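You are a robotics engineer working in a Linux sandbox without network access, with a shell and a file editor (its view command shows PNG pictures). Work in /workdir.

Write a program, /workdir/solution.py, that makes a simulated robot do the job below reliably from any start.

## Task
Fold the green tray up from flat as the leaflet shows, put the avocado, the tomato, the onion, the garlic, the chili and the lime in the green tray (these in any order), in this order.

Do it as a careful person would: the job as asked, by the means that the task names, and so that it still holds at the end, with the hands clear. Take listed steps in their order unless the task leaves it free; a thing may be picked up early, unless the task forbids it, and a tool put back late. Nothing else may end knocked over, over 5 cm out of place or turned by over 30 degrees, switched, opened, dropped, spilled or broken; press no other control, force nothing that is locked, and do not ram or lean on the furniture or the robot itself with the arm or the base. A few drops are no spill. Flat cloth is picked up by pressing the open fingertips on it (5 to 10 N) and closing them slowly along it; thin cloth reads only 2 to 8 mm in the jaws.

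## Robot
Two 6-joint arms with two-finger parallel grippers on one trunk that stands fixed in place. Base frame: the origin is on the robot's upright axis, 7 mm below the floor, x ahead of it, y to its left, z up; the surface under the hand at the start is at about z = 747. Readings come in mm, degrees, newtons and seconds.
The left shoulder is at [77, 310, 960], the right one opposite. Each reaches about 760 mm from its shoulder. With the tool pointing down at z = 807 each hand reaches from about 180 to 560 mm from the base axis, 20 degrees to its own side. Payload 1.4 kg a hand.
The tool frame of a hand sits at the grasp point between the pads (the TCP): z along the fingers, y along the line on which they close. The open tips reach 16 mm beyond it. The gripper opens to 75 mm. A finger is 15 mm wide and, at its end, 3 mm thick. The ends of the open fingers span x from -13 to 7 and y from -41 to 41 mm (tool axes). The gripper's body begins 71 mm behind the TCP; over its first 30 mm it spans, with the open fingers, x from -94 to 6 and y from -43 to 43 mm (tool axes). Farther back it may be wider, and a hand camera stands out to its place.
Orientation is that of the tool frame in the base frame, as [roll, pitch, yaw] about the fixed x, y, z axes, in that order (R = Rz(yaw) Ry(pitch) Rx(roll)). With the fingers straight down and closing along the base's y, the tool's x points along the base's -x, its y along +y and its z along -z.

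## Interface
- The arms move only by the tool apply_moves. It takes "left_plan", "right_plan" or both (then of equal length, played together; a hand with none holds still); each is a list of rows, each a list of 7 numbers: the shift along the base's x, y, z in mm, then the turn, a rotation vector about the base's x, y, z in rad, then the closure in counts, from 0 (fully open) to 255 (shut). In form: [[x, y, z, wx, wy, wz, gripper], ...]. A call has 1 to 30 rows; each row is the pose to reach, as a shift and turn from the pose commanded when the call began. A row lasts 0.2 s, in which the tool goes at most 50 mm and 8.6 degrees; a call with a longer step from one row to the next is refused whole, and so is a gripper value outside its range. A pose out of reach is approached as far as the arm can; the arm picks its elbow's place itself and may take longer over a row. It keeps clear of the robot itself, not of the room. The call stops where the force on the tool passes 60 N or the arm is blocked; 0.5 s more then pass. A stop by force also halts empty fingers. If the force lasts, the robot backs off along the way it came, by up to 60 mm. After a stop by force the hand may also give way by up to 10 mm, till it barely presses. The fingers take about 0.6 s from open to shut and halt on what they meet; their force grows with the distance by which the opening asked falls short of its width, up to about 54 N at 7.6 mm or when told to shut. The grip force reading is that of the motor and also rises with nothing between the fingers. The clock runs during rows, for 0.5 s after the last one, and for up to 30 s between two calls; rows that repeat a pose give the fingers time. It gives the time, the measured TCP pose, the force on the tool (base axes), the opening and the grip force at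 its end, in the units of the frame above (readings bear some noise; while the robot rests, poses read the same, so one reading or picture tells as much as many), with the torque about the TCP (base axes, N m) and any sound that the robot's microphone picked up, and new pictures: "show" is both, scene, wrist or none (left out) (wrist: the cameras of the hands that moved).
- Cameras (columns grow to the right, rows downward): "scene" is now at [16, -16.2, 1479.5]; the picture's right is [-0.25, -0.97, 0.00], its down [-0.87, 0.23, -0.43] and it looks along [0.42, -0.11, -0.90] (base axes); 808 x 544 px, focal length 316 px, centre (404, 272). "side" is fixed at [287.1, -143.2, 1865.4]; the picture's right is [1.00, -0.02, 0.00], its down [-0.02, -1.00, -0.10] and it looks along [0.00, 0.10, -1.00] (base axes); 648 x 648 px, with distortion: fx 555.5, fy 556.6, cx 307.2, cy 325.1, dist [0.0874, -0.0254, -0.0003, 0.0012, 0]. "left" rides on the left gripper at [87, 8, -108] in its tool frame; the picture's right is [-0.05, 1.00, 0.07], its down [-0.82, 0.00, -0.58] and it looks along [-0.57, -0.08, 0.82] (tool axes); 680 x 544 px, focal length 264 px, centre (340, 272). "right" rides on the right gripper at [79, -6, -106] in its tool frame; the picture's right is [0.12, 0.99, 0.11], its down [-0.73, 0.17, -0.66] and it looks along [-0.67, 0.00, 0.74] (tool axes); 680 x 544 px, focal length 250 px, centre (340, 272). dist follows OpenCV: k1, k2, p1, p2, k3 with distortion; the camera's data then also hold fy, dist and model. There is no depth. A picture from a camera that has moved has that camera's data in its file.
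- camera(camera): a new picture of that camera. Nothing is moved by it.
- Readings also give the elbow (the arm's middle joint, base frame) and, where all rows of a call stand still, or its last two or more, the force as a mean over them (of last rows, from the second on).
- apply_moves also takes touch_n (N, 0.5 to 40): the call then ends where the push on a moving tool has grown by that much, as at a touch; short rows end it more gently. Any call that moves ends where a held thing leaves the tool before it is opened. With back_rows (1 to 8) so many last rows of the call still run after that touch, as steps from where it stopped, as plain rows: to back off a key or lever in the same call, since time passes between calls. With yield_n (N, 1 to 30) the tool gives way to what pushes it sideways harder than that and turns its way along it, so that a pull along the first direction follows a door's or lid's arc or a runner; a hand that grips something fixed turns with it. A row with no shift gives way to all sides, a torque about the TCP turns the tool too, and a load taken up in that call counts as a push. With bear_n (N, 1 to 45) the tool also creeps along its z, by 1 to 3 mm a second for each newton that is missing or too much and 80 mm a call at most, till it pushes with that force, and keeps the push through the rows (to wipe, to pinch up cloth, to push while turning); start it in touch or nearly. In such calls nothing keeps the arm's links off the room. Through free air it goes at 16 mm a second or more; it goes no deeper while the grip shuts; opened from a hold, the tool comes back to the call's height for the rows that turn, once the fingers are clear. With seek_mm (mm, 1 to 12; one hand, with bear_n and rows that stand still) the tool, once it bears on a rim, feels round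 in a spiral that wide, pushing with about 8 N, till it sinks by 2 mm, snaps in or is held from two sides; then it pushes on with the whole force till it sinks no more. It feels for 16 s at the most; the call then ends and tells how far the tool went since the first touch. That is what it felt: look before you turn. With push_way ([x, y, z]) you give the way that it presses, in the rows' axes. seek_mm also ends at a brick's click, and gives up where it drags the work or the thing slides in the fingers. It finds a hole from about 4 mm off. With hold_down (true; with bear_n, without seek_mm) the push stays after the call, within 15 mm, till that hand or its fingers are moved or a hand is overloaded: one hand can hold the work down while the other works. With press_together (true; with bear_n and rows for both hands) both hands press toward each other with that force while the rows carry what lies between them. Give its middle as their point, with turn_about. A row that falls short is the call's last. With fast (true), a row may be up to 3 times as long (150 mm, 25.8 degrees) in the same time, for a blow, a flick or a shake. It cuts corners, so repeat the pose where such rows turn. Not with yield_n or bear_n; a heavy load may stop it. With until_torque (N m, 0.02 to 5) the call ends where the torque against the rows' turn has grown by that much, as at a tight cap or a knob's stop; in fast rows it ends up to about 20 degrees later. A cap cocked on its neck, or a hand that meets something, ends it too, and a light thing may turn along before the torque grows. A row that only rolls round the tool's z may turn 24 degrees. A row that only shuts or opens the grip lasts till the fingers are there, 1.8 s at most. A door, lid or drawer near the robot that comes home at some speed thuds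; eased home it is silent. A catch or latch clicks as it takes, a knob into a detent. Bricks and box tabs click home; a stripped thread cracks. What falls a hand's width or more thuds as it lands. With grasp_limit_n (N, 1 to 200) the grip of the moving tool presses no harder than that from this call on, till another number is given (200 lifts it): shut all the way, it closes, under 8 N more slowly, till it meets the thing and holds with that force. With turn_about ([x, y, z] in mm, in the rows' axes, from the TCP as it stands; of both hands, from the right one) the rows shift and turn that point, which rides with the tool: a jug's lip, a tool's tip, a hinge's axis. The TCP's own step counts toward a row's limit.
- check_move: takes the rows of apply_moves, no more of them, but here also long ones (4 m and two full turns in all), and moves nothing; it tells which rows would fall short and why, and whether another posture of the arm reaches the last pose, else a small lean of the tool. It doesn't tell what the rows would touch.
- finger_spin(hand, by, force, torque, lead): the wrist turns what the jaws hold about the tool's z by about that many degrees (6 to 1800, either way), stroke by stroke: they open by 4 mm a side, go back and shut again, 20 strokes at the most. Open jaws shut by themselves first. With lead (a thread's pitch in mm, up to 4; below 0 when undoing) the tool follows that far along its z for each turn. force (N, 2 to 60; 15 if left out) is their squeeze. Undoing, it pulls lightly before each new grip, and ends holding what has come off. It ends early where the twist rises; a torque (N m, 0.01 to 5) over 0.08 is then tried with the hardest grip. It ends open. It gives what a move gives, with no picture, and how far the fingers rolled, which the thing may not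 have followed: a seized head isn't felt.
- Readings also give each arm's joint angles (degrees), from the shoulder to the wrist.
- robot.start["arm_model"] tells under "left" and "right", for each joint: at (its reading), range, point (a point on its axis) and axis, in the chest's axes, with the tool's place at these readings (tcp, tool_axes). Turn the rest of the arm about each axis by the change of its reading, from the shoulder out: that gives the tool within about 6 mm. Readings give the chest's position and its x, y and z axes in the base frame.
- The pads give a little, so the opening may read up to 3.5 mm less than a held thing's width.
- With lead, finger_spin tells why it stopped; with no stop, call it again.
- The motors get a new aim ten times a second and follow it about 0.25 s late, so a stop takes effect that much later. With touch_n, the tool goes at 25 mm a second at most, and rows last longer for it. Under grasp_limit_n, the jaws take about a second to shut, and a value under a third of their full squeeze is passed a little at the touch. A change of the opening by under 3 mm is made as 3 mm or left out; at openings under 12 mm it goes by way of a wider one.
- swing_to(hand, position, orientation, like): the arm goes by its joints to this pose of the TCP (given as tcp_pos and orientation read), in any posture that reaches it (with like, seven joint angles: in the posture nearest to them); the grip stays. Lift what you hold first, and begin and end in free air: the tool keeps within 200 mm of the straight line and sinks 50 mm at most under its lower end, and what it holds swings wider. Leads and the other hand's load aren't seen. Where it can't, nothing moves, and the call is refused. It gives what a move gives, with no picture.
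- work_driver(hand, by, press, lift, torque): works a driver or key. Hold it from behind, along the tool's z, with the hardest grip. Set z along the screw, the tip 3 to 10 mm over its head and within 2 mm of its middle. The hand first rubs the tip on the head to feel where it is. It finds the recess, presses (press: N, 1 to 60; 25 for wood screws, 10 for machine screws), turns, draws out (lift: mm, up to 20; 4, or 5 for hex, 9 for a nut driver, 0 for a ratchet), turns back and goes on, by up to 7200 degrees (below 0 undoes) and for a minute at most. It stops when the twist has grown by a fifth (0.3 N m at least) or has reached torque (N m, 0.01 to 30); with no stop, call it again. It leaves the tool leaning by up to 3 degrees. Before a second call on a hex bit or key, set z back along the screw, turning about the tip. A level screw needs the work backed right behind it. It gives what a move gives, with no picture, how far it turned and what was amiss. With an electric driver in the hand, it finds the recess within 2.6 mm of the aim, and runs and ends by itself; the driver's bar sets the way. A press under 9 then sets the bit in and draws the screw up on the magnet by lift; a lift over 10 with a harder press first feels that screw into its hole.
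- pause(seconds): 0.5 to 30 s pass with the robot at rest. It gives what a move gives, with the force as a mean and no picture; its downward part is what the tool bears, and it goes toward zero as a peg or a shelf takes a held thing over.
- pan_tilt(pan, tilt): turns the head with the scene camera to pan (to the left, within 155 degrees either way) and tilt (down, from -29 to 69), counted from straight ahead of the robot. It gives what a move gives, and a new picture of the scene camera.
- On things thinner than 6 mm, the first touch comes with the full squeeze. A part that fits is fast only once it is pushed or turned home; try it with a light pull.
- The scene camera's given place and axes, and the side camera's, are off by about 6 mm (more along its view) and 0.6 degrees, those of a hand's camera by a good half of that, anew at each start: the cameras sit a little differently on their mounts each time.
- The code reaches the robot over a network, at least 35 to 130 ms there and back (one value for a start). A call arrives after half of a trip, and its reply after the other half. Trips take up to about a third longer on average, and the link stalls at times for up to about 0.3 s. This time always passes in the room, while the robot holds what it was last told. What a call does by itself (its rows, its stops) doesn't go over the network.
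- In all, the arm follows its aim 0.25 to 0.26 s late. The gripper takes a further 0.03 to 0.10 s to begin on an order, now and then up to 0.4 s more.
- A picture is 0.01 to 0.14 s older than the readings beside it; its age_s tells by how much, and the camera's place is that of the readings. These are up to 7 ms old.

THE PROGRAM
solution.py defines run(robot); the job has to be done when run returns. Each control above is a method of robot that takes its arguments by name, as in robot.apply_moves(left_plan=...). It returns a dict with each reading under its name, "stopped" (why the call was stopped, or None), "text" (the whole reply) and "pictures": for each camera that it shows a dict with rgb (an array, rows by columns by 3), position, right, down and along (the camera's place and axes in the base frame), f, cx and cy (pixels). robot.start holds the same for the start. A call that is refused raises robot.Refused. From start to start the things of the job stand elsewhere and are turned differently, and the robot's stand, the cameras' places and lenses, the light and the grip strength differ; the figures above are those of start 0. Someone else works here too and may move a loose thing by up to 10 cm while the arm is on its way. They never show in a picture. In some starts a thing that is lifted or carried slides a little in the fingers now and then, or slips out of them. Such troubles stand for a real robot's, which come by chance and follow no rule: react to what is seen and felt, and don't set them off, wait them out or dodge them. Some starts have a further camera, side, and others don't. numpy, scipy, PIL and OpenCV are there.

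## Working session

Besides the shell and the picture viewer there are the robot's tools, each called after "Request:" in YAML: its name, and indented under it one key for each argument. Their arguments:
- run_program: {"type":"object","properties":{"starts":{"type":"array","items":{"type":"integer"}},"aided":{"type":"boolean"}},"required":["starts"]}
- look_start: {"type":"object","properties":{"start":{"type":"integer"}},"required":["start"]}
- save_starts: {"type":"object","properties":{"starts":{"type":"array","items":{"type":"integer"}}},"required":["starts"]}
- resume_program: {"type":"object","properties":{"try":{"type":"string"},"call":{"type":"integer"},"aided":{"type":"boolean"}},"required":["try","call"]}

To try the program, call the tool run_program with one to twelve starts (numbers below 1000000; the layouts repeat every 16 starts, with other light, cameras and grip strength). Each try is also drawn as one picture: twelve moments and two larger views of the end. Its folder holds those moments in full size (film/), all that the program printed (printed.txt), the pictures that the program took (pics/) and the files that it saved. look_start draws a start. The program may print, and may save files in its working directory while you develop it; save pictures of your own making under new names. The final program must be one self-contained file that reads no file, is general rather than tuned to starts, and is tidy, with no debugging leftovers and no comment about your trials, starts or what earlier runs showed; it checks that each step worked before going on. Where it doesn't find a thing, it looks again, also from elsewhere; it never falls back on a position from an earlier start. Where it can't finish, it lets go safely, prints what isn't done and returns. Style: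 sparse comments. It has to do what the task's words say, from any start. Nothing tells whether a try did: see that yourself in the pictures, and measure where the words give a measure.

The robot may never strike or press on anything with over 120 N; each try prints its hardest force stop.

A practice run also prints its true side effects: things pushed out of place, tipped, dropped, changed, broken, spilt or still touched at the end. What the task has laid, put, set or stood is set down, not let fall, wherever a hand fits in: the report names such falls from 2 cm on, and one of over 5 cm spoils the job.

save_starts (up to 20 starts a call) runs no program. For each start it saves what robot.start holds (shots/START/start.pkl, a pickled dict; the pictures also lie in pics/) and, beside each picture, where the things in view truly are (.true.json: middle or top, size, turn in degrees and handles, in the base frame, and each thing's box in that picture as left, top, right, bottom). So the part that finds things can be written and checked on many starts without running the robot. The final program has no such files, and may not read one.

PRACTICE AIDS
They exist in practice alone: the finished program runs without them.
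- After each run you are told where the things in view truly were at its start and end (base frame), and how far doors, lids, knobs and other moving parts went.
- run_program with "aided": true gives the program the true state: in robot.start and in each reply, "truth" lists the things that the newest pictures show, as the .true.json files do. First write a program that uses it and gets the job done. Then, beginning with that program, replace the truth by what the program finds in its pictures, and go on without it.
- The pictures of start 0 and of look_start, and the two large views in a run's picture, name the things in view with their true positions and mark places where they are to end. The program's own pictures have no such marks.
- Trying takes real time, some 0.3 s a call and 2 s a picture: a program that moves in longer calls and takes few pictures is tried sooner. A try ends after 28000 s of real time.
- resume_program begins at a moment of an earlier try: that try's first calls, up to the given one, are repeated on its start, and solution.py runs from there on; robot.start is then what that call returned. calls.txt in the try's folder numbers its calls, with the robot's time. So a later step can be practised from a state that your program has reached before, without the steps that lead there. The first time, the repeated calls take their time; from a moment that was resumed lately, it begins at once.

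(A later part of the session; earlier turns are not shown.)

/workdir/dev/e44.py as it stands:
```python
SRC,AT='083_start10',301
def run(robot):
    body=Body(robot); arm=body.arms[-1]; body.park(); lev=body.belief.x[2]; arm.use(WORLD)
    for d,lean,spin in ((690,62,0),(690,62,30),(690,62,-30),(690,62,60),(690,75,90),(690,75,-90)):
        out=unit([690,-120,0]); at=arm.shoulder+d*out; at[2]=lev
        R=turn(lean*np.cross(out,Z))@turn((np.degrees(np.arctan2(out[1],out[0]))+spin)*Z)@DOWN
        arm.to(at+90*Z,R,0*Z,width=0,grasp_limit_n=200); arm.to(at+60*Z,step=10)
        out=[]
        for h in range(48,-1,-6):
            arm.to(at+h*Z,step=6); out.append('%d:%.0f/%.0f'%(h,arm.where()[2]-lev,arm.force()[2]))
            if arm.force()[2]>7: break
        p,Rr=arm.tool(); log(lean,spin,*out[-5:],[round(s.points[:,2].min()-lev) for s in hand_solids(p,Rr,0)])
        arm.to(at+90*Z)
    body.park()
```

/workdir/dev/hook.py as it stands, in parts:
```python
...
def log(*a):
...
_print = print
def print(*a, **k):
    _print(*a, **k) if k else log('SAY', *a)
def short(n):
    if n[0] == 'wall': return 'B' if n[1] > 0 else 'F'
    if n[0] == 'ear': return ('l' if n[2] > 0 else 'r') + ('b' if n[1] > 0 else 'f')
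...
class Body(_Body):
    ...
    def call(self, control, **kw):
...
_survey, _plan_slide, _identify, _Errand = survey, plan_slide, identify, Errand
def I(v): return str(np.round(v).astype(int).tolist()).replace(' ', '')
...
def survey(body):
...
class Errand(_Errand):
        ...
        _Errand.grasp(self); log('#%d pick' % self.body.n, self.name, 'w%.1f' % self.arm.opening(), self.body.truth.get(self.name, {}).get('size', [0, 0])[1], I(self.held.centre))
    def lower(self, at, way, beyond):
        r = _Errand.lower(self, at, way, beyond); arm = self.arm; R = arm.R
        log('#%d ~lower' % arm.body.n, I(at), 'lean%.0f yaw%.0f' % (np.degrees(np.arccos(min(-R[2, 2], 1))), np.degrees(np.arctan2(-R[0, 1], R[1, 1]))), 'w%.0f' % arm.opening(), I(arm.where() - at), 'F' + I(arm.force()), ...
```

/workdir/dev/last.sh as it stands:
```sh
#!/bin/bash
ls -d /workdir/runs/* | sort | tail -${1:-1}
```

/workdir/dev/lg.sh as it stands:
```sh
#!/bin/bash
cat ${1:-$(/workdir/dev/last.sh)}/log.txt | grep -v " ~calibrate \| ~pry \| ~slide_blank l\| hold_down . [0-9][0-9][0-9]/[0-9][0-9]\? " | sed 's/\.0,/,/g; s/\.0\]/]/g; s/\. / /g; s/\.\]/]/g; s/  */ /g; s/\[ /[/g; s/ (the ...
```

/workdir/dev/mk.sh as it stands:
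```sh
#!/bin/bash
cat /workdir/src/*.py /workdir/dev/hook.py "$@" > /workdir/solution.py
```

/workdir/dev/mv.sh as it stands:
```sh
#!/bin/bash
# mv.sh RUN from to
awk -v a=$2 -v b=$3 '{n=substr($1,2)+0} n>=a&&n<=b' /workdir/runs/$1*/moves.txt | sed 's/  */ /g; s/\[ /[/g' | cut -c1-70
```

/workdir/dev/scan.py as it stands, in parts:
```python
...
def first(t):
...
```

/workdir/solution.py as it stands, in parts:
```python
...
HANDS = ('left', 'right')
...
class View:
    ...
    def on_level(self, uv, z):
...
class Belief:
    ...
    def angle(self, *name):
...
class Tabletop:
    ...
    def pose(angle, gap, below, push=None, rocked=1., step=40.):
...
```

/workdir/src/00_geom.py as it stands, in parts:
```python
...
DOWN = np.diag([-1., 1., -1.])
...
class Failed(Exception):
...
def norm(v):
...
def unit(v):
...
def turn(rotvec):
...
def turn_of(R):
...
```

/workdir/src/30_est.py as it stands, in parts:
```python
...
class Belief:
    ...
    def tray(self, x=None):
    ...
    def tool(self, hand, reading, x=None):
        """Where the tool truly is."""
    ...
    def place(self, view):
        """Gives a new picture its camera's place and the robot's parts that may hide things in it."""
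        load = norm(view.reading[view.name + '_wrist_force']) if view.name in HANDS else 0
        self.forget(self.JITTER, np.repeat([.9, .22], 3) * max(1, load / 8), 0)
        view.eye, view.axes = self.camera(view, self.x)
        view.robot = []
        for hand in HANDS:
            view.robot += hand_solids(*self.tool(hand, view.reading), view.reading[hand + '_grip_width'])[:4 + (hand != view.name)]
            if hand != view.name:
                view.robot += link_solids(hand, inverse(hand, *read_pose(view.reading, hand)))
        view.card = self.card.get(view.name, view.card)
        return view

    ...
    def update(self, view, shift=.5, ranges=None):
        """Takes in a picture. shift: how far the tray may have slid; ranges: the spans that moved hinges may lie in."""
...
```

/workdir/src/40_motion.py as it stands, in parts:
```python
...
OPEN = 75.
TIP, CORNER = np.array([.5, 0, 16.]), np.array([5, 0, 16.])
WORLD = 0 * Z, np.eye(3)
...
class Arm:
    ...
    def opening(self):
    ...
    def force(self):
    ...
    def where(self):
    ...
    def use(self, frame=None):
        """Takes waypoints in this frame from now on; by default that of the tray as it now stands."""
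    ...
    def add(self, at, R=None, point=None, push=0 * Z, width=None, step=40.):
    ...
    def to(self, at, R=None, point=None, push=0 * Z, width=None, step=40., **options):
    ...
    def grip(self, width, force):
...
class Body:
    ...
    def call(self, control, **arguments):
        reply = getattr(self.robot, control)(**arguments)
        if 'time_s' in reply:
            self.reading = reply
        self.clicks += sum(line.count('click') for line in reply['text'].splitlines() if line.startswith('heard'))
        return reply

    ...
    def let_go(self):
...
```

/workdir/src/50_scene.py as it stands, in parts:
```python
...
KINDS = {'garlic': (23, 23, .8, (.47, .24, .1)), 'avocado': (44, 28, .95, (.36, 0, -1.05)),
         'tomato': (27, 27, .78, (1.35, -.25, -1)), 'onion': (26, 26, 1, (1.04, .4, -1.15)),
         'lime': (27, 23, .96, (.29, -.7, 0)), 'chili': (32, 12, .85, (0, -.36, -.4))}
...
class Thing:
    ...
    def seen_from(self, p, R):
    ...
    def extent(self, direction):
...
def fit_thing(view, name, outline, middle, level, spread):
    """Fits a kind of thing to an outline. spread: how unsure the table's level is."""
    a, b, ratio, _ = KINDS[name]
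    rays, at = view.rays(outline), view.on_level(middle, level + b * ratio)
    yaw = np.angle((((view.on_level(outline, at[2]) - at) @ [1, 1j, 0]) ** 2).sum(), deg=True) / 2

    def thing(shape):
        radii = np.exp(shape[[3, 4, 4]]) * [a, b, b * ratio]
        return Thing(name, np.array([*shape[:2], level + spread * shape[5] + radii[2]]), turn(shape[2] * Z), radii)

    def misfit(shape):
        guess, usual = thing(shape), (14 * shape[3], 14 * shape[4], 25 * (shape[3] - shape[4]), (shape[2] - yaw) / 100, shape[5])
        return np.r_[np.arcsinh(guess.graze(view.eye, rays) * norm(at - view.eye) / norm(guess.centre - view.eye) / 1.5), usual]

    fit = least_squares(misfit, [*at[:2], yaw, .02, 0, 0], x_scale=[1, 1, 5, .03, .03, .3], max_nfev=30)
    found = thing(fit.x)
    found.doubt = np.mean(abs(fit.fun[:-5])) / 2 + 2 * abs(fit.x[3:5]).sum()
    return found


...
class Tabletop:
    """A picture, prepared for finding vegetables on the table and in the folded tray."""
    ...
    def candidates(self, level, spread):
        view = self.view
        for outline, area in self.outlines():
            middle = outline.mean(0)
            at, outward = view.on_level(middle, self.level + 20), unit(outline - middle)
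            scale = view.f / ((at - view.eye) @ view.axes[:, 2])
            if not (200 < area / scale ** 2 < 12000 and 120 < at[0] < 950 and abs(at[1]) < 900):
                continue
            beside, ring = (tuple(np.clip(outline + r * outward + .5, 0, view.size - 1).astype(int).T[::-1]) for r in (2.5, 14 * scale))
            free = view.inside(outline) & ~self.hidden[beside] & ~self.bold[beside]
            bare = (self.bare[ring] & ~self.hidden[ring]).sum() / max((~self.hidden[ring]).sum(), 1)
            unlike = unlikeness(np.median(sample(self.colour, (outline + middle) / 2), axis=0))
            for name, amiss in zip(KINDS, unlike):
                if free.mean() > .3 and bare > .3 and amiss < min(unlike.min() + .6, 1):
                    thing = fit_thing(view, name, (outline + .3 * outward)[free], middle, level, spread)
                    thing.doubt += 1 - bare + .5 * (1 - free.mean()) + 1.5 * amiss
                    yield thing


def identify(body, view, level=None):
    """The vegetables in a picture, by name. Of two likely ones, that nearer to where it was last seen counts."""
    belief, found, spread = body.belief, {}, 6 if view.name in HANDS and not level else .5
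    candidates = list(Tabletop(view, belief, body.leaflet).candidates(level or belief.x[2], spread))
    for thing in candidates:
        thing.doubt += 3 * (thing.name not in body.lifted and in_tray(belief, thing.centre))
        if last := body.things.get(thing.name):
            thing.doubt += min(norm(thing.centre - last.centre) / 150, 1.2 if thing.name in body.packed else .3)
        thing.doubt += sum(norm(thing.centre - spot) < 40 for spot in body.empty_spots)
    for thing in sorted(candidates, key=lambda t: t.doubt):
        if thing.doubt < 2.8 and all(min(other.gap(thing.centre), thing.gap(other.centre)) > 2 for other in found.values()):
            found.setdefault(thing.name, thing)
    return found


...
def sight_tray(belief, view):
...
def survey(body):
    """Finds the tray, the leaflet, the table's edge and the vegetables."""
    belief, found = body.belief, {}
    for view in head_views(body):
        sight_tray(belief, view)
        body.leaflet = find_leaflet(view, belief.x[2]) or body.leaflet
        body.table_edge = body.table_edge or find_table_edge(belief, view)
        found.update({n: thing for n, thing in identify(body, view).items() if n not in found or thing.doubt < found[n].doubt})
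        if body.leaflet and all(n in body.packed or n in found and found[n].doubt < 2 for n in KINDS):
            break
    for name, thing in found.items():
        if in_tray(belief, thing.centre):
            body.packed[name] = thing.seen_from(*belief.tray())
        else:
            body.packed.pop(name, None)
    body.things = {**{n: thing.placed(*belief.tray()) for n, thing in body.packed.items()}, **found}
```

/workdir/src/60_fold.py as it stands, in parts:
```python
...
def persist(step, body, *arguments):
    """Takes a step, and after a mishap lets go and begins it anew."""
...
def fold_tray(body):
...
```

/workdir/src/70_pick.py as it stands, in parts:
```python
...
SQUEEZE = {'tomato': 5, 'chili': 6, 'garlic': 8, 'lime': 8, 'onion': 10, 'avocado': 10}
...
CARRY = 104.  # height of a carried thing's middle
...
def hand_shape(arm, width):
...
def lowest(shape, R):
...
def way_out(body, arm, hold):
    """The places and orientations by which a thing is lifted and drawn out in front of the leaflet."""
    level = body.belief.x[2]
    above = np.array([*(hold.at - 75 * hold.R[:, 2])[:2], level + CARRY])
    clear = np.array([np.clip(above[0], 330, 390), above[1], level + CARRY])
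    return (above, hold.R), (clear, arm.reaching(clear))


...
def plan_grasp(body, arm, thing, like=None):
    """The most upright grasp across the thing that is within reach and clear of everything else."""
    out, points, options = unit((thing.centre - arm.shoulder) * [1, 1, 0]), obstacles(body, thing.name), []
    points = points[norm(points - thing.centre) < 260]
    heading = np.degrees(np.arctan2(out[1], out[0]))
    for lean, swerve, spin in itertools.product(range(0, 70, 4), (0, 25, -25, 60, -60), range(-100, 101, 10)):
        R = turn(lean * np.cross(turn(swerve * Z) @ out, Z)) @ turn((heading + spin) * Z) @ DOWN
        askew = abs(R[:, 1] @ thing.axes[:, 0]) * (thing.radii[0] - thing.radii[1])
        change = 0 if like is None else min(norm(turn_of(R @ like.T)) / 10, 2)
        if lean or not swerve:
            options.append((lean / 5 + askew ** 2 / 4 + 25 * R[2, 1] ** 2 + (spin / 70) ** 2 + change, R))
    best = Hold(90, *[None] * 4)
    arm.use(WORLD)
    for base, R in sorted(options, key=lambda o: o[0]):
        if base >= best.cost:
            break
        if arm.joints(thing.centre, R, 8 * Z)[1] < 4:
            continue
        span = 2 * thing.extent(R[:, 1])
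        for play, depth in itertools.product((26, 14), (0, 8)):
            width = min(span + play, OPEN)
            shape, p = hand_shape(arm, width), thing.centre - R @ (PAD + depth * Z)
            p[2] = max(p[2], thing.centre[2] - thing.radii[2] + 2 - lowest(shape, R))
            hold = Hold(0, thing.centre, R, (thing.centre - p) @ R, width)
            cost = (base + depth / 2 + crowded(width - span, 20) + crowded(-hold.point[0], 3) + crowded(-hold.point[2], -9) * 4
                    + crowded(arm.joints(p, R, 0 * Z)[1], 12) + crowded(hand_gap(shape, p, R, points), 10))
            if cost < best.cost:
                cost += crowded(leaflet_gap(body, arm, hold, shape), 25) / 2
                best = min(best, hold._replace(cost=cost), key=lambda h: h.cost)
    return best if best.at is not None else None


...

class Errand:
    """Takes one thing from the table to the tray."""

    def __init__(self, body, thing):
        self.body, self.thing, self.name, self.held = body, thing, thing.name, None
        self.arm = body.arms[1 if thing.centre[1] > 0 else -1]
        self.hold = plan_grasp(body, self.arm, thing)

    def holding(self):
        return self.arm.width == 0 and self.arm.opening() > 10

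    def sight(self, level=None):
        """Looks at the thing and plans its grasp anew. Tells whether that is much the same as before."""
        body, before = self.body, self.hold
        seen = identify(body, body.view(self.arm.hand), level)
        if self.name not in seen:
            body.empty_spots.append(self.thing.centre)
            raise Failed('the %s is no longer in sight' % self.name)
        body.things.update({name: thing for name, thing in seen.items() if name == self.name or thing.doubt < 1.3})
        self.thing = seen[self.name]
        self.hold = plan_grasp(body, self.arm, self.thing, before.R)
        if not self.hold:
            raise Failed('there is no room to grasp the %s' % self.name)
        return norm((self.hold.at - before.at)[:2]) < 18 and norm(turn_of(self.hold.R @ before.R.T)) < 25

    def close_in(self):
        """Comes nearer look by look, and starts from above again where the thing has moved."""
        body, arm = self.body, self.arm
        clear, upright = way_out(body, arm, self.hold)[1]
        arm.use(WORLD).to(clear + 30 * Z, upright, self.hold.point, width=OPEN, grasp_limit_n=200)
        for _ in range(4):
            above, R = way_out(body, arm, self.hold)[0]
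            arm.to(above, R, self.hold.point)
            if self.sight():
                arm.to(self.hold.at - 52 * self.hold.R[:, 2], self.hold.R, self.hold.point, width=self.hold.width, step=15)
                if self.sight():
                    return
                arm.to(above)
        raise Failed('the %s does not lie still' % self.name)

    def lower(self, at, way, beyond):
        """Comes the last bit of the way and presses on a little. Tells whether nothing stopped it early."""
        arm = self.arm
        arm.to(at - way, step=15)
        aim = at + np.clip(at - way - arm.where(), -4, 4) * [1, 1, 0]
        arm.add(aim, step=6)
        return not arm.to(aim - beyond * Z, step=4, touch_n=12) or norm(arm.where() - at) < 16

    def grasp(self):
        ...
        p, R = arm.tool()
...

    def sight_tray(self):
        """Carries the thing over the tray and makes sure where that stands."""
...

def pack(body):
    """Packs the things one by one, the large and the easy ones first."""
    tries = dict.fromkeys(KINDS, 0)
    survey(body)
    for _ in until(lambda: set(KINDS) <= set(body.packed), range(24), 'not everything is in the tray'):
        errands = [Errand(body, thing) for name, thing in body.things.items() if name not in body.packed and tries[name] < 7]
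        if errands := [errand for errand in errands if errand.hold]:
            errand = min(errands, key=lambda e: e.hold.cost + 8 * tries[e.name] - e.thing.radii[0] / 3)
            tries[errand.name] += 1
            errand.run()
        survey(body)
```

View /workdir/view/a.png

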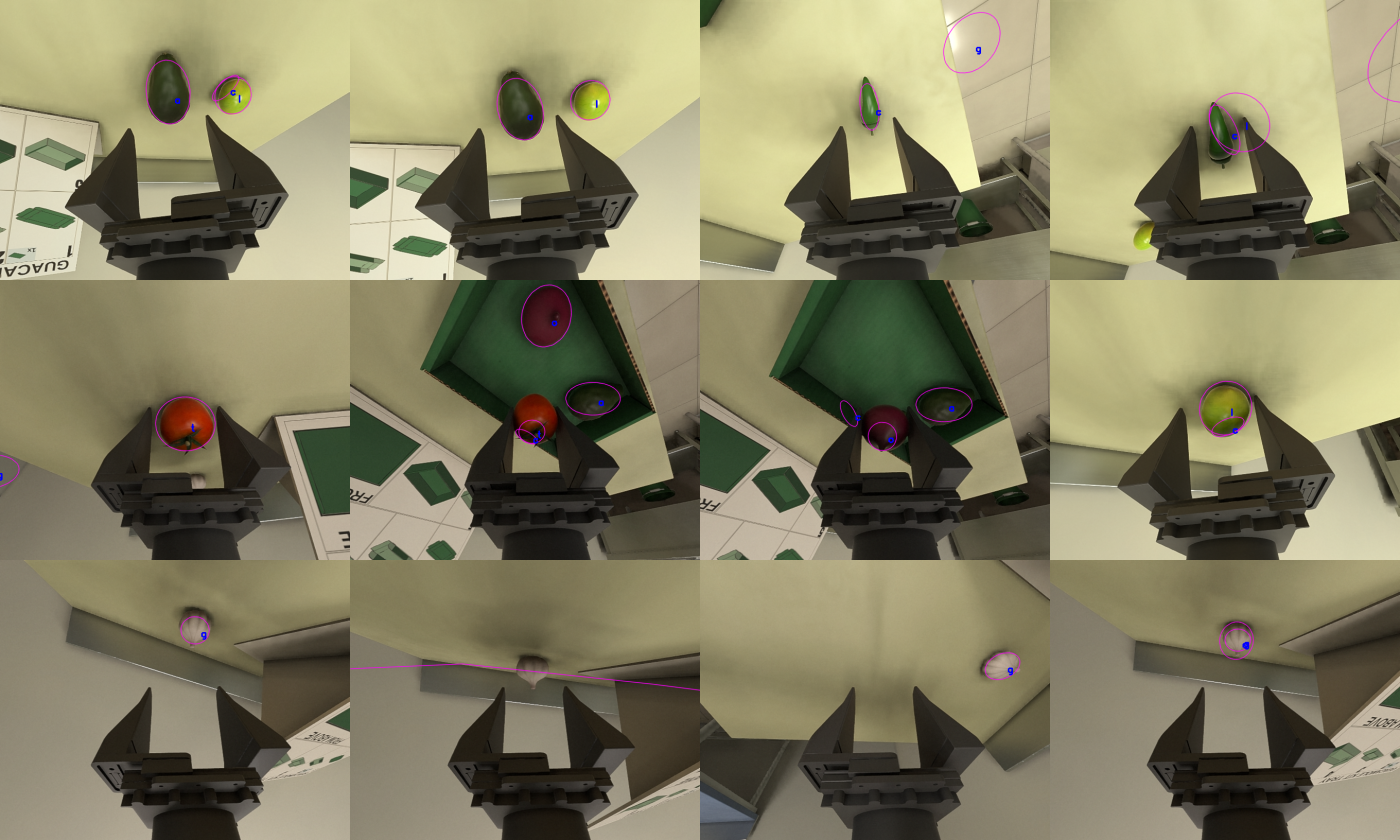

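```bash
cd /workdir && dev/mv.sh 088_start10 393 406; dev/mv.sh 088_start10 417 431; FIN=1 python3 dev/ov.py 088_start10 320 375 401 426
```

```text
#393 lower r [589 -268 770] w74.9 g0 [4 0 3]
#395 grasp r [585 -268 773] w74.9 g0 [-2 0 -1]
#396 grasp r [585 -267 778] w74.9 g0 [-6 0 0]
#397 grasp r [587 -267 778] w51.7 g2 [3 0 2]
#398 grasp r [575 -268 855] w47.1 g7 [-1 1 -1]
#399 grasp r [389 -269 853] w47.1 g7 [2 0 0]
#400 sight_tray r [30 -9 103] w47.1 g6 [3 4 -1]
#402 deliver r [29 -83 103] w47.1 g7 [3 3 -1]
#403 lower r [29 -83 96] w47.1 g7 [1 1 0]
#404 lower r [30 -86 26] w47.1 g6 [-3 -1 4]
#405 release r [31 -86 27] w47.1 g7 [2 2 1]
#406 release r [29 -87 25] w58.1 g0 [1 1 -1]
#417 lower l [591 462 815] w71.8 g0 [-6 -1 0]
#418 lower l [617 468 779] w71.8 g0 [4 0 5]
#420 grasp l [604 465 779] w71.8 g0 [5 2 0]
#421 grasp l [600 465 780] w71.8 g0 [3 1 -1]
#422 grasp l [599 463 780] w40.3 g10 [-5 -2 0]
#423 grasp l [576 457 857] w40.3 g10 [5 2 0]
#424 grasp l [393 458 857] w40.3 g10 [3 1 -1]
#425 sight_tray l [28 8 105] w40.3 g10 [-3 3 -1]
#427 deliver l [-49 3 104] w40.3 g10 [0 -1 0]
#428 lower l [-49 3 94] w40.3 g10 [0 -1 0]
#429 lower l [-50 3 29] w40.3 g8 [0 0 0]
#430 release l [-49 3 29] w40.3 g9 [1 0 2]
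#431 release l [-50 4 29] w50.9 g0 [-1 1 0]
320 131 31 [381.4  61.2 751.6   4. ] [89.7 90.  90.  90.4 90.  90.  89.6 90.  90.  90.4 90.  90. ] sd [1. 1. 1. 1. 1. 1. 1. 1. 1. 1. 1. 1.] 0.1s
375 90 94 [386.8  59.  751.4   3.7] [90. 90. 90. 90. 90. 90. 90. 90. 90. 90. 90. 90.] sd [1. 1. 1. 1. 1. 1. 1. 1. 1. 1. 1. 1.] 0.7s
401 165 19 [390.3  62.2 751.3   3.4] [89.5 90.  90.  90.  90.  90.  89.5 90.  90.  90.  90.  90. ] sd [1. 1. 1. 1. 1. 1. 1. 1. 1. 1. 1. 1.] 0.1s
426 150 12 [384.8  59.2 751.3   3.8] [89.7 90.  90.  90.3 90.  90.  89.6 90.  90.  90.3 90.  90. ] sd [1. 1. 1. 1. 1. 1. 1. 1. 1. 1. 1. 1.] 0.1s
```

View /workdir/view/a.png

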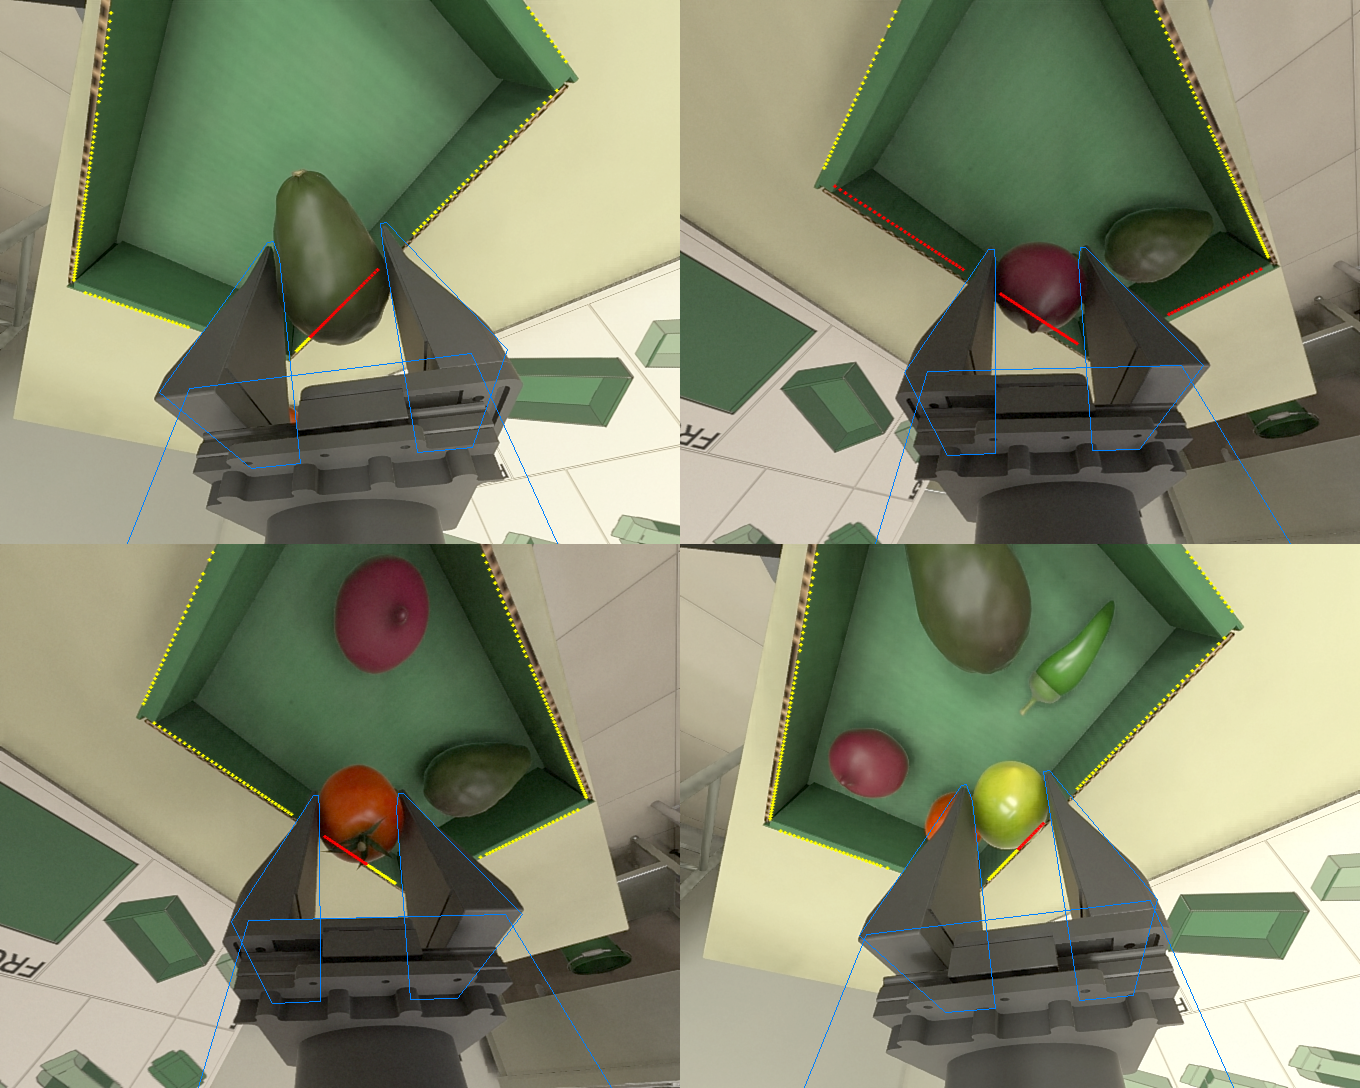

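```bash
cd /workdir && python3 - <<'E'
s=open('src/70_pick.py').read()
a=s.index('class Errand:'); b=s.index('    def sight_tray(self):')
s=s[:a]+'''class Errand:
    """Takes one thing from the table to the tray."""

    def __init__(self, body, thing):
        self.body, self.thing, self.name, self.views = body, thing, thing.name, []
        self.arm = body.arms[1 if thing.centre[1] > 0 else -1]
        self.hold, self.held = plan_grasp(body, self.arm, thing), None

    def holding(self):
        return self.arm.width == 0 and self.arm.opening() > 10

    def locate(self, level=None):
        """Finds the thing in the hand camera's picture. From too low down, an earlier picture has to do."""
        body, (p, R) = self.body, self.arm.tool()
        if (p + R @ self.arm.lens)[2] > body.belief.x[2] + 68:
            self.views.insert(0, body.view(self.arm.hand))
        for view in self.views[:2 if level else 1]:
            seen = identify(body, view, level)
            if self.name in seen:
                body.things.update({name: thing for name, thing in seen.items() if name == self.name or thing.doubt < 1.3})
                moved, self.thing = norm((seen[self.name].centre - self.thing.centre)[:2]), seen[self.name]
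                return moved
        body.empty_spots.append(self.thing.centre)
        raise Failed('the %s is no longer in sight' % self.name)

    def replan(self, level=None):
        """Looks at the thing and plans its grasp anew. Tells whether that is much the same as before."""
        moved, before = self.locate(level), self.hold
        self.hold = plan_grasp(self.body, self.arm, self.thing, before.R)
        if not self.hold:
            raise Failed('there is no room to grasp the %s' % self.name)
        return moved < 20 and norm(turn_of(self.hold.R @ before.R.T)) < 25

    def lower(self, at, way, beyond=0):
        """Comes the last bit of the way and presses on a little. Tells whether nothing stopped it early."""
        arm = self.arm
        arm.to(at - way, step=15)
        aim = at + np.clip(at - way - arm.where(), -4, 4) * [1, 1, 0]
        arm.add(aim, step=6)
        return not arm.to(aim - beyond * Z, step=4, touch_n=12) or norm(arm.where() - at) < 16

    def feel_table(self, at):
        """Presses the fingertips down from a place just over the table, which tells its level as this arm reads it."""
        arm = self.arm
        for depth in (7, 12, 17, 22):
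            arm.to(at - depth * Z, step=4)
            if arm.force()[2] > 5:
                break
        p, R = arm.tool()
        return p[2] + lowest(hand_shape(arm, arm.width)[:2], R)

    def feel_short(self):
        """Does so a little short of the thing, for a hand that has to lean too far to do it astride the thing."""
        arm, hold = self.arm, self.hold
        ahead, level = unit(hold.R[:, 2] * [1, 1, 0]), self.body.belief.x[2]
        at = np.r_[(hold.at - (self.thing.extent(ahead) + 45) * ahead)[:2], level + 2]
        arm.to(at + 50 * Z, turn(38 * np.cross(ahead, Z)) @ DOWN, TIP)
        self.lower(at, -20 * Z)
        level = self.feel_table(at)
        arm.to(at + 50 * Z, step=15)
        return level

    def leans_far(self):
        shape = hand_shape(self.arm, self.hold.width)
        return lowest(shape[2:], self.hold.R) < lowest(shape[:2], self.hold.R) + 15

    def close_in(self):
        """Comes nearer look by look, and starts from above again where the thing has moved."""
        body, arm, level = self.body, self.arm, None
        clear, upright = way_out(body, arm, self.hold)[1]
        arm.use(WORLD).to(clear + 30 * Z, upright, self.hold.point, width=OPEN, grasp_limit_n=200)
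        for _ in range(5):
            above, R = way_out(body, arm, self.hold)[0]
            arm.to(above, R, self.hold.point)
            if not self.replan(level):
                continue
            if self.leans_far() and not level:
                level = self.feel_short()
                continue
            arm.to(self.hold.at - 52 * self.hold.R[:, 2], self.hold.R, self.hold.point, width=self.hold.width, step=15)
            if self.replan(level):
                return
            arm.to(above)
        raise Failed('the %s does not lie still' % self.name)

    def grasp(self):
        body, arm, hold = self.body, self.arm, self.hold
        arm.R, arm.point, arm.width = hold.R, hold.point, hold.width
        if not self.lower(hold.at, 48 * hold.R[:, 2]):
            raise Failed('something is in the way at the %s' % self.name)
        if not self.leans_far() and self.locate(self.feel_table(hold.at)) > 24:
            raise Failed('the %s has moved' % self.name)
        at, self.hold = self.thing.centre, hold._replace(at=self.thing.centre)
        arm.to(at, step=5)
        short = np.clip(at - arm.where(), -3, [3, 3, 0])
        if norm(short) > 2:
            arm.to(at + short, step=5)
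        arm.grip(0, SQUEEZE[self.name])
        body.call('pause', seconds=1)
        if arm.opening() < 1.5 * KINDS[self.name][1] - 6:
            arm.grip(hold.width, 200)
            raise Failed('the jaws missed the %s' % self.name)
        self.held = self.thing.seen_from(*arm.tool())
        self.held.centre[1] = 0
        body.lifted.add(self.name)
        arm.add(at + 15 * Z, step=8)
        for at, R in way_out(body, arm, self.hold):
            arm.to(at, R, step=18)

'''+s[b:]
s=s.replace("above = np.array([*(hold.at - 75 * hold.R[:, 2])[:2], level + CARRY])","above = np.array([*(hold.at - 75 * hold.R[:, 2])[:2], level + CARRY - min(hold.R[2] @ (arm.lens - hold.point), 0)])")
open('src/70_pick.py','w').write(s)
s=open('src/50_scene.py').read()
s=s.replace("if not (200 < area / scale ** 2 < 12000 and","if not (0 < scale < 4 and 200 < area / scale ** 2 < 12000 and")
open('src/50_scene.py','w').write(s)
s=open('src/30_est.py').read()
s=s.replace("np.repeat([.9, .22], 3) * max(1, load / 8), 0)","np.repeat([.9, .22], 3) * max(1 + 2 * self.finished, load / 8), 0)")
open('src/30_est.py','w').write(s)
s=open('dev/hook.py').read()
s=s.replace("def lower(self, at, way, beyond):","def feel_table(self, at):\n        r = _Errand.feel_table(self, at); log('#%d ~felt' % self.body.n, '%.0f' % (r - self.body.belief.x[2]), 'F' + I(self.arm.force())); return r\n    def lower(self, at, way, beyond=0):")
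open('dev/hook.py','w').write(s)
E
FIN=1 python3 dev/ov.py 088_start10 320 351 375 401 426; grep -n "JITTER" src/*.py
```

```text
320 132 32 [382.8  60.3 751.6   4. ] [89.7 90.  90.  90.2 90.  90.  89.6 90.  90.  90.2 90.  90. ] sd [1. 1. 1. 1. 1. 1. 1. 1. 1. 1. 1. 1.] 0.1s
351 152 6 [384.1  58.1 751.5   3.8] [89.7 90.  90.  90.2 90.  90.  89.7 90.  90.  90.2 90.  90. ] sd [1. 1. 1. 1. 1. 1. 1. 1. 1. 1. 1. 1.] 0.1s
375 166 21 [387.8  61.9 751.4   3.5] [89.6 90.  90.  90.1 90.  90.  89.6 90.  90.  90.2 90.  90. ] sd [1. 1. 1. 1. 1. 1. 1. 1. 1. 1. 1. 1.] 0.1s
401 165 19 [388.8  61.4 751.4   3.5] [89.6 90.  90.  90.2 90.  90.  89.6 90.  90.  90.2 90.  90. ] sd [1. 1. 1. 1. 1. 1. 1. 1. 1. 1. 1. 1.] 0.1s
426 150 11 [386.1  59.  751.3   3.9] [89.7 90.  90.  90.2 90.  90.  89.6 90.  90.  90.2 90.  90. ] sd [1. 1. 1. 1. 1. 1. 1. 1. 1. 1. 1. 1.] 0.1s
src/30_est.py:101:    TRAY, FOLD, TRUNK, HEAD, JITTER = (np.arange(a, b) for a, b in ((0, 4), (4, 16), (16, 22), (58, 64), (64, 70)))
src/30_est.py:166:        return eye + x[self.JITTER[:3]], turn(x[self.JITTER[3:]]) @ axes
src/30_est.py:171:        self.forget(self.JITTER, np.repeat([.9, .22], 3) * max(1 + 2 * self.finished, load / 8), 0)
src/30_est.py:185:        for i in np.r_[parts, self.JITTER]:
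```

```bash
cd /workdir && python3 - <<'E'
s=open('src/70_pick.py').read()
s=s[:s.index('def pack(body):')]+'''def pack(body):
    """Packs the things one by one, the large and the easy ones first."""
    tries, body.empty_spots = dict.fromkeys(KINDS, 0), []
    survey(body)
    while len(body.packed) < len(KINDS):
        errands = [Errand(body, thing) for name, thing in body.things.items() if name not in body.packed and tries[name] < 4]
        errands = [errand for errand in errands if errand.hold]
        if not errands:
            raise Failed('the rest was not found or could not be taken')
        errand = min(errands, key=lambda e: e.hold.cost + 8 * tries[e.name] - e.thing.radii[0] / 3)
        tries[errand.name] += 1
        errand.run()
        survey(body)


'''
open('src/70_pick.py','w').write(s)
open('src/90_run.py','w').write('''def run(robot):
    body = Body(robot)
    try:
        fold_tray(body)
        persist(pack, body)
    except Exception as trouble:
        print('Stopped: %s.' % trouble)
    try:
        body.let_go()
    except Exception as trouble:
        print('The hands may not be clear: %s.' % trouble)
    undone = ['folding the tray'] * (not body.belief.finished) + ['packing the ' + name for name in KINDS if name not in body.packed]
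    print('Not done: %s.' % ', '.join(undone) if undone else 'The tray is folded and packed.')
''')
s=open('src/40_motion.py').read()
s=s.replace("""        reply = getattr(self.robot, control)(**arguments)
""","""        try:
            reply = getattr(self.robot, control)(**arguments)
        except self.robot.Refused as refusal:
            raise Failed(refusal) from None
""")
open('src/40_motion.py','w').write(s)
s=open('dev/hook.py').read()
s=s.replace("    _print(*a, **k) if k else log('SAY', *a)\n","""    _print(*a, **k) if k else log('SAY', *a)
    if not k and sys.exc_info()[1] and not isinstance(sys.exc_info()[1], Failed): import traceback; log(traceback.format_exc())
""")
open('dev/hook.py','w').write(s)
E
cat > dev/e45.py <<'E'
SRC,AT='088_start10',436
def run(robot):
    body=Body(robot); body.belief.finished=True
    try: pack(body)
    except Failed as e: log('FAILED',e)
    body.let_go()
E
dev/mk.sh dev/e45.py; sed -n 434,438p runs/088_start10/calls.txt | cut -c1-100
```

```text
434 770.4 s apply_moves
435 771.5 s pan_tilt
436 771.6 s camera
437 774.8 s apply_moves
438 777.3 s apply_moves
```

Request:
resume_program:
  try: "088_start10"
  call: 436
  aided: true

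```text
start 10: the program ran to its end; ended at 834 s after 35 calls; force stops 0; side effects: none; picture: runs/089_start10/film.png
truly, at the start (base frame, mm): green tray middle [402.0, 30.0, 750.0], turned 86.0 degrees; avocado middle [606.0, 376.0, 776.0], turned -167.0 degrees; green tray inside top [398.0, 30.0, 751.0], turned 86.0 degrees; tomato middle [584.0, -265.0, 771.0], turned -143.0 degrees; onion middle [479.0, -236.0, 776.0], turned -64.0 degrees; garlic middle [785.0, -288.0, 770.0], turned -114.0 degrees; chili middle [340.0, 423.0, 759.0], turned 67.0 degrees; lime middle [604.0, 471.0, 769.0], turned 18.0 degrees; green tray left inner wall middle [387.0, -189.0, 750.0], turned to 0.0 degrees (shut 90.0, open 0.0); green tray left wall top middle [389.0, -160.0, 750.0], turned to 0.0 degrees (shut 90.0, open 0.0); green tray left back ear middle [279.0, -132.0, 750.0], turned to 0.0 degrees (shut 90.0, open 0.0); green tray left outer wall middle [391.0, -130.0, 750.0], turned to 0.0 degrees (shut 90.0, open 0.0); green tray right back ear middle [302.0, 206.0, 750.0], turned to 0.0 degrees (shut 90.0, open 0.0); green tray right inner wall middle [417.0, 248.0, 750.0], turned to 0.0 degrees (shut 90.0, open 0.0); green tray right wall top middle [415.0, 219.0, 750.0], turned to 0.0 degrees (shut 90.0, open 0.0); green tray left front ear middle [502.0, -147.0, 750.0], turned to 0.0 degrees (shut 90.0, open 0.0)
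truly, at the end (base frame, mm): green tray middle [381.0, 63.0, 750.0], turned 94.0 degrees; avocado middle [338.0, 125.0, 779.0], turned 157.0 degrees; green tray inside top [377.0, 63.0, 751.0], turned 94.0 degrees; tomato middle [425.0, -16.0, 774.0], turned -3.0 degrees; onion middle [342.0, -2.0, 779.0], turned -68.0 degrees; garlic middle [424.0, 37.0, 773.0], turned -12.0 degrees; chili middle [416.0, 135.0, 762.0], turned -92.0 degrees; lime middle [329.0, 67.0, 772.0], turned 24.0 degrees; green tray right wall top middle [372.0, 193.0, 803.0], turned to 89.7 degrees (shut 90.0, open 0.0); green tray right outer wall middle [372.0, 197.0, 777.0], turned to 89.5 degrees (shut 90.0, open 0.0); green tray right inner wall middle [372.0, 189.0, 777.0], turned to 89.6 degrees (shut 90.0, open 0.0); green tray left wall top middle [390.0, -67.0, 803.0], turned to 89.3 degrees (shut 90.0, open 0.0)
truly, parts that move: green tray left inner wall turns from 90 (shut) to 0 (open) degrees: 0 at the start, 0 to 89.9 on the way, 89.9 at the end; green tray left wall top turns from 90 (shut) to 0 (open) degrees: 0 at the start, 0 to 89.3 on the way, 89.3 at the end; green tray left back ear turns from 90 (shut) to 0 (open) degrees: 0 at the start, 0 to 0 on the way, 0 at the end; green tray left outer wall turns from 90 (shut) to 0 (open) degrees: 0 at the start, 0 to 89.5 on the way, 89.5 at the end; green tray right back ear turns from 90 (shut) to 0 (open) degrees: 0 at the start, 0 to 89.7 on the way, 89.7 at the end; green tray right inner wall turns from 90 (shut) to 0 (open) degrees: 0 at the start, 0 to 89.6 on the way, 89.6 at the end; green tray right wall top turns from 90 (shut) to 0 (open) degrees: 0 at the start, 0 to 89.7 on the way, 89.7 at the end; green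 tray left front ear turns from 90 (shut) to 0 (open) degrees: 0 at the start, 0 to 89.7 on the way, 89.7 at the end
```

```bash
cd /workdir && cat $(dev/last.sh)/log.txt | cut -c1-150 | head -50; cat $(dev/last.sh)/printed.txt | tail -8
```

```text
#438 survey T [387,61,751,3]  A[8,0]1.3 C[2,2]1.3 g[3,-7]0.5 L[1,1]0.8 O[-1,-1]1.1 T[1,-1]1.5
#441 ~sees [-3,-2] [43,44] z-7 in[48,26,110] 1.2
#444 ~lower [720,-291,753] lean38 yaw0 w75 [0,0,2] F[3,0,3] 
#445 ~felt 1 F[-8,0,8]
#448 ~sees [-11,-2] [43,41] z1 in[46,19,104] 1.3
#449 ~sees [-11,-2] [43,41] z1 in[0,0,59] 1.3
#451 ~lower [779,-290,769] lean56 yaw6 w68 [0,-1,1] F[-5,0,0] 
#457 pick garlic w44.1 48.0 [0,0,8]
#459 ~sight_tray r 164/14 T[387  61 751   3] tip[ 29 -12 105] w44 F[-4 -4 -1]
  #462 stopped in row 14 (right hand): touch
#462 ~lower [36,-20,23] lean0 yaw120 w39 [4,-4,10] F[3,3,3] 
#469 survey T [386,62,751,3]  A[8,0]1.3 C[2,3]1.2 G[0,0]0.9 L[3,1]0.8 O[-2,-2]1.0 T[1,-1]1.6
```

```bash
cd /workdir && python3 dev/sv.py 089 448 459 469; dev/mv.sh 089_start10 449 465; ls runs/089_start10/film | tr '\n' ' '
```

```text
448 g[2, 1][43, 44] z-6 1.1
459 t[-1, -2][57, 55] z2 1.1 l[0, 1][52, 44] z-2 1.1 o[1, -1][53, 52] z1 1.3 a[-1, -12][91, 60] z4 1.7 g[13, 35][57, 59] z16 2.5 c[51, -96][62, 23] z-4 2.7
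469 l[2, 2][54, 46] z0 0.8 g[0, 1][44, 45] z-0 0.9 o[-2, -1][55, 55] z0 1.0 c[2, 3][61, 23] z-0 1.2 a[7, 1][84, 54] z-0 1.3 t[0, 0][62, 59] z0 1.6
#449 close_in r [736 -290 797] w68.0 g0 [-6 0 0]
#450 lower r [739 -290 796] w68.0 g0 [-4 1 0]
#451 lower r [779 -291 770] w68.0 g0 [-5 0 0]
#452 grasp r [779 -291 770] w68.0 g0 [-4 0 0]
#453 grasp r [779 -290 768] w68.0 g0 [1 0 0]
#454 grasp r [779 -290 768] w44.1 g7 [2 -1 1]
#456 grasp r [715 -292 854] w44.1 g7 [4 0 -1]
#457 grasp r [390 -290 855] w44.1 g7 [2 0 0]
#458 sight_tray r [28 -11 103] w44.1 g7 [-4 -4 -1]
#460 deliver r [35 -20 103] w44.1 g7 [-2 -1 -1]
#461 lower r [35 -19 92] w44.1 g7 [2 3 0]
#462 lower r [40 -24 32] w38.8 g4 [3 3 3]
#463 release r [39 -27 34] w33.4 g7 [-4 -3 4]
#464 release r [40 -24 31] w55.5 g0 [-1 -1 1]
#465 release r [35 -20 64] w55.5 g0 [0 -1 0]
00_541s.png 01_570s.png 02_601s.png 03_666s.png 04_703s.png 05_740s.png 06_772s.png 07_773s.png 08_773s.png 09_831s.png 10_831s.png 11_834s.png 
```

View /workdir/view/a.png

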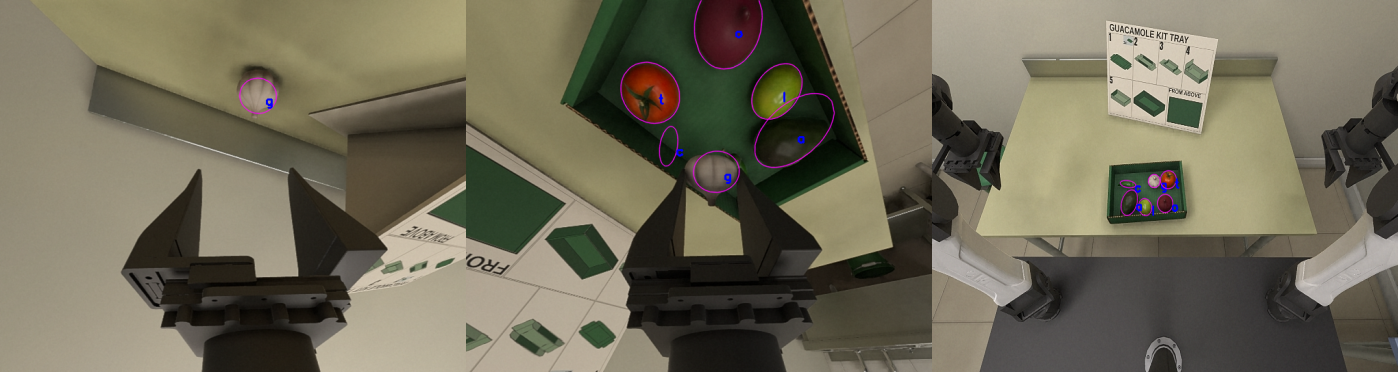

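```bash
cd /workdir && python3 - <<'E'
s=open('src/50_scene.py').read()
s=s.replace("""    yaw = np.angle((((view.on_level(outline""","""    spread = np.hypot(spread, max(norm(at - view.eye) - 130, 0) / 16) if view.name in HANDS else .5
    yaw = np.angle((((view.on_level(outline""")
s=s.replace("""    belief, found, spread = body.belief, {}, 6 if view.name in HANDS and not level else .5
    candidates = list(Tabletop(view, belief, body.leaflet).candidates(level or belief.x[2], spread))
""","""    belief, found = body.belief, {}
    candidates = list(Tabletop(view, belief, body.leaflet).candidates(level or belief.x[2], 1 if level else 4))
""")
open('src/50_scene.py','w').write(s)
s=open('src/70_pick.py').read()
s=s.replace("""self.thing.centre)[:2]), seen[self.name]
""","""self.thing.centre)[:2]), seen[self.name]
                self.thing.centre[2] = (level or body.belief.x[2]) + self.thing.radii[2]
""")
s=s.replace("itertools.product(range(0, 70, 4), (0, 25","itertools.product([*range(0, 48, 4), *range(48, 70, 2)], (0, 25").replace("((26, 14), (0, 8))","((26, 14), (0, 4, 8))").replace("base + depth / 2 +","base + depth ** 2 / 10 +")
open('src/70_pick.py','w').write(s)
E
cat > dev/sum.sh <<'E'
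#!/bin/bash
for r in $(/workdir/dev/last.sh $1); do echo "== $(basename $r)"; /workdir/dev/lg.sh $r 400 | sed 's/ T\[[-0-9 ]*\]//; s/ w[0-9][0-9] / /; s/ tip\[[-0-9 ]*\]//; s/raise_wall/rw/; s/crease_wall/cw/; s/fold_ear/fe/; s/start_flap/sf/; s/close_end/ce/; s/heard: //; s/\([0-9][0-9]*\)(\1)/\1/g' | grep -v "${2:-survey\|plan\|slide_blank\| tuck_ears \|~\|: touch}" | tr '\n' ';' ; echo; done
E
cat > dev/brief.sh <<'E'
#!/bin/bash
# counts of steps and anything unusual
for r in $(/workdir/dev/last.sh $1); do echo -n "== $(basename $r) "; for k in plan raise_wall crease_wall fold_ear start_flap close_end; do echo -n "${k:0:2}$(grep -c " $k " $r/log.txt) "; done
grep -v "survey\|plan\|~\|: touch$\|raise_wall\|crease_wall\|fold_ear\|start_flap\|close_end\|hold_down\|tuck_ears\|heard: click\(, click\)*$" $r/log.txt | sed 's/  */ /g; s/^#[0-9]* pick \(.\)[a-z]* w/\1/; s/\.0 \[/[/; s/; the commanded pose.*//; s/ (the readings are.*//; s/ (1 is at the shoulder)//' | cut -c1-130 | head -${2:-30} | tr '\n' ';'; echo; done
E
chmod +x dev/*.sh; dev/mk.sh; python3 -c "import ast;ast.parse(open('solution.py').read())"
```

```text
(no output)
```

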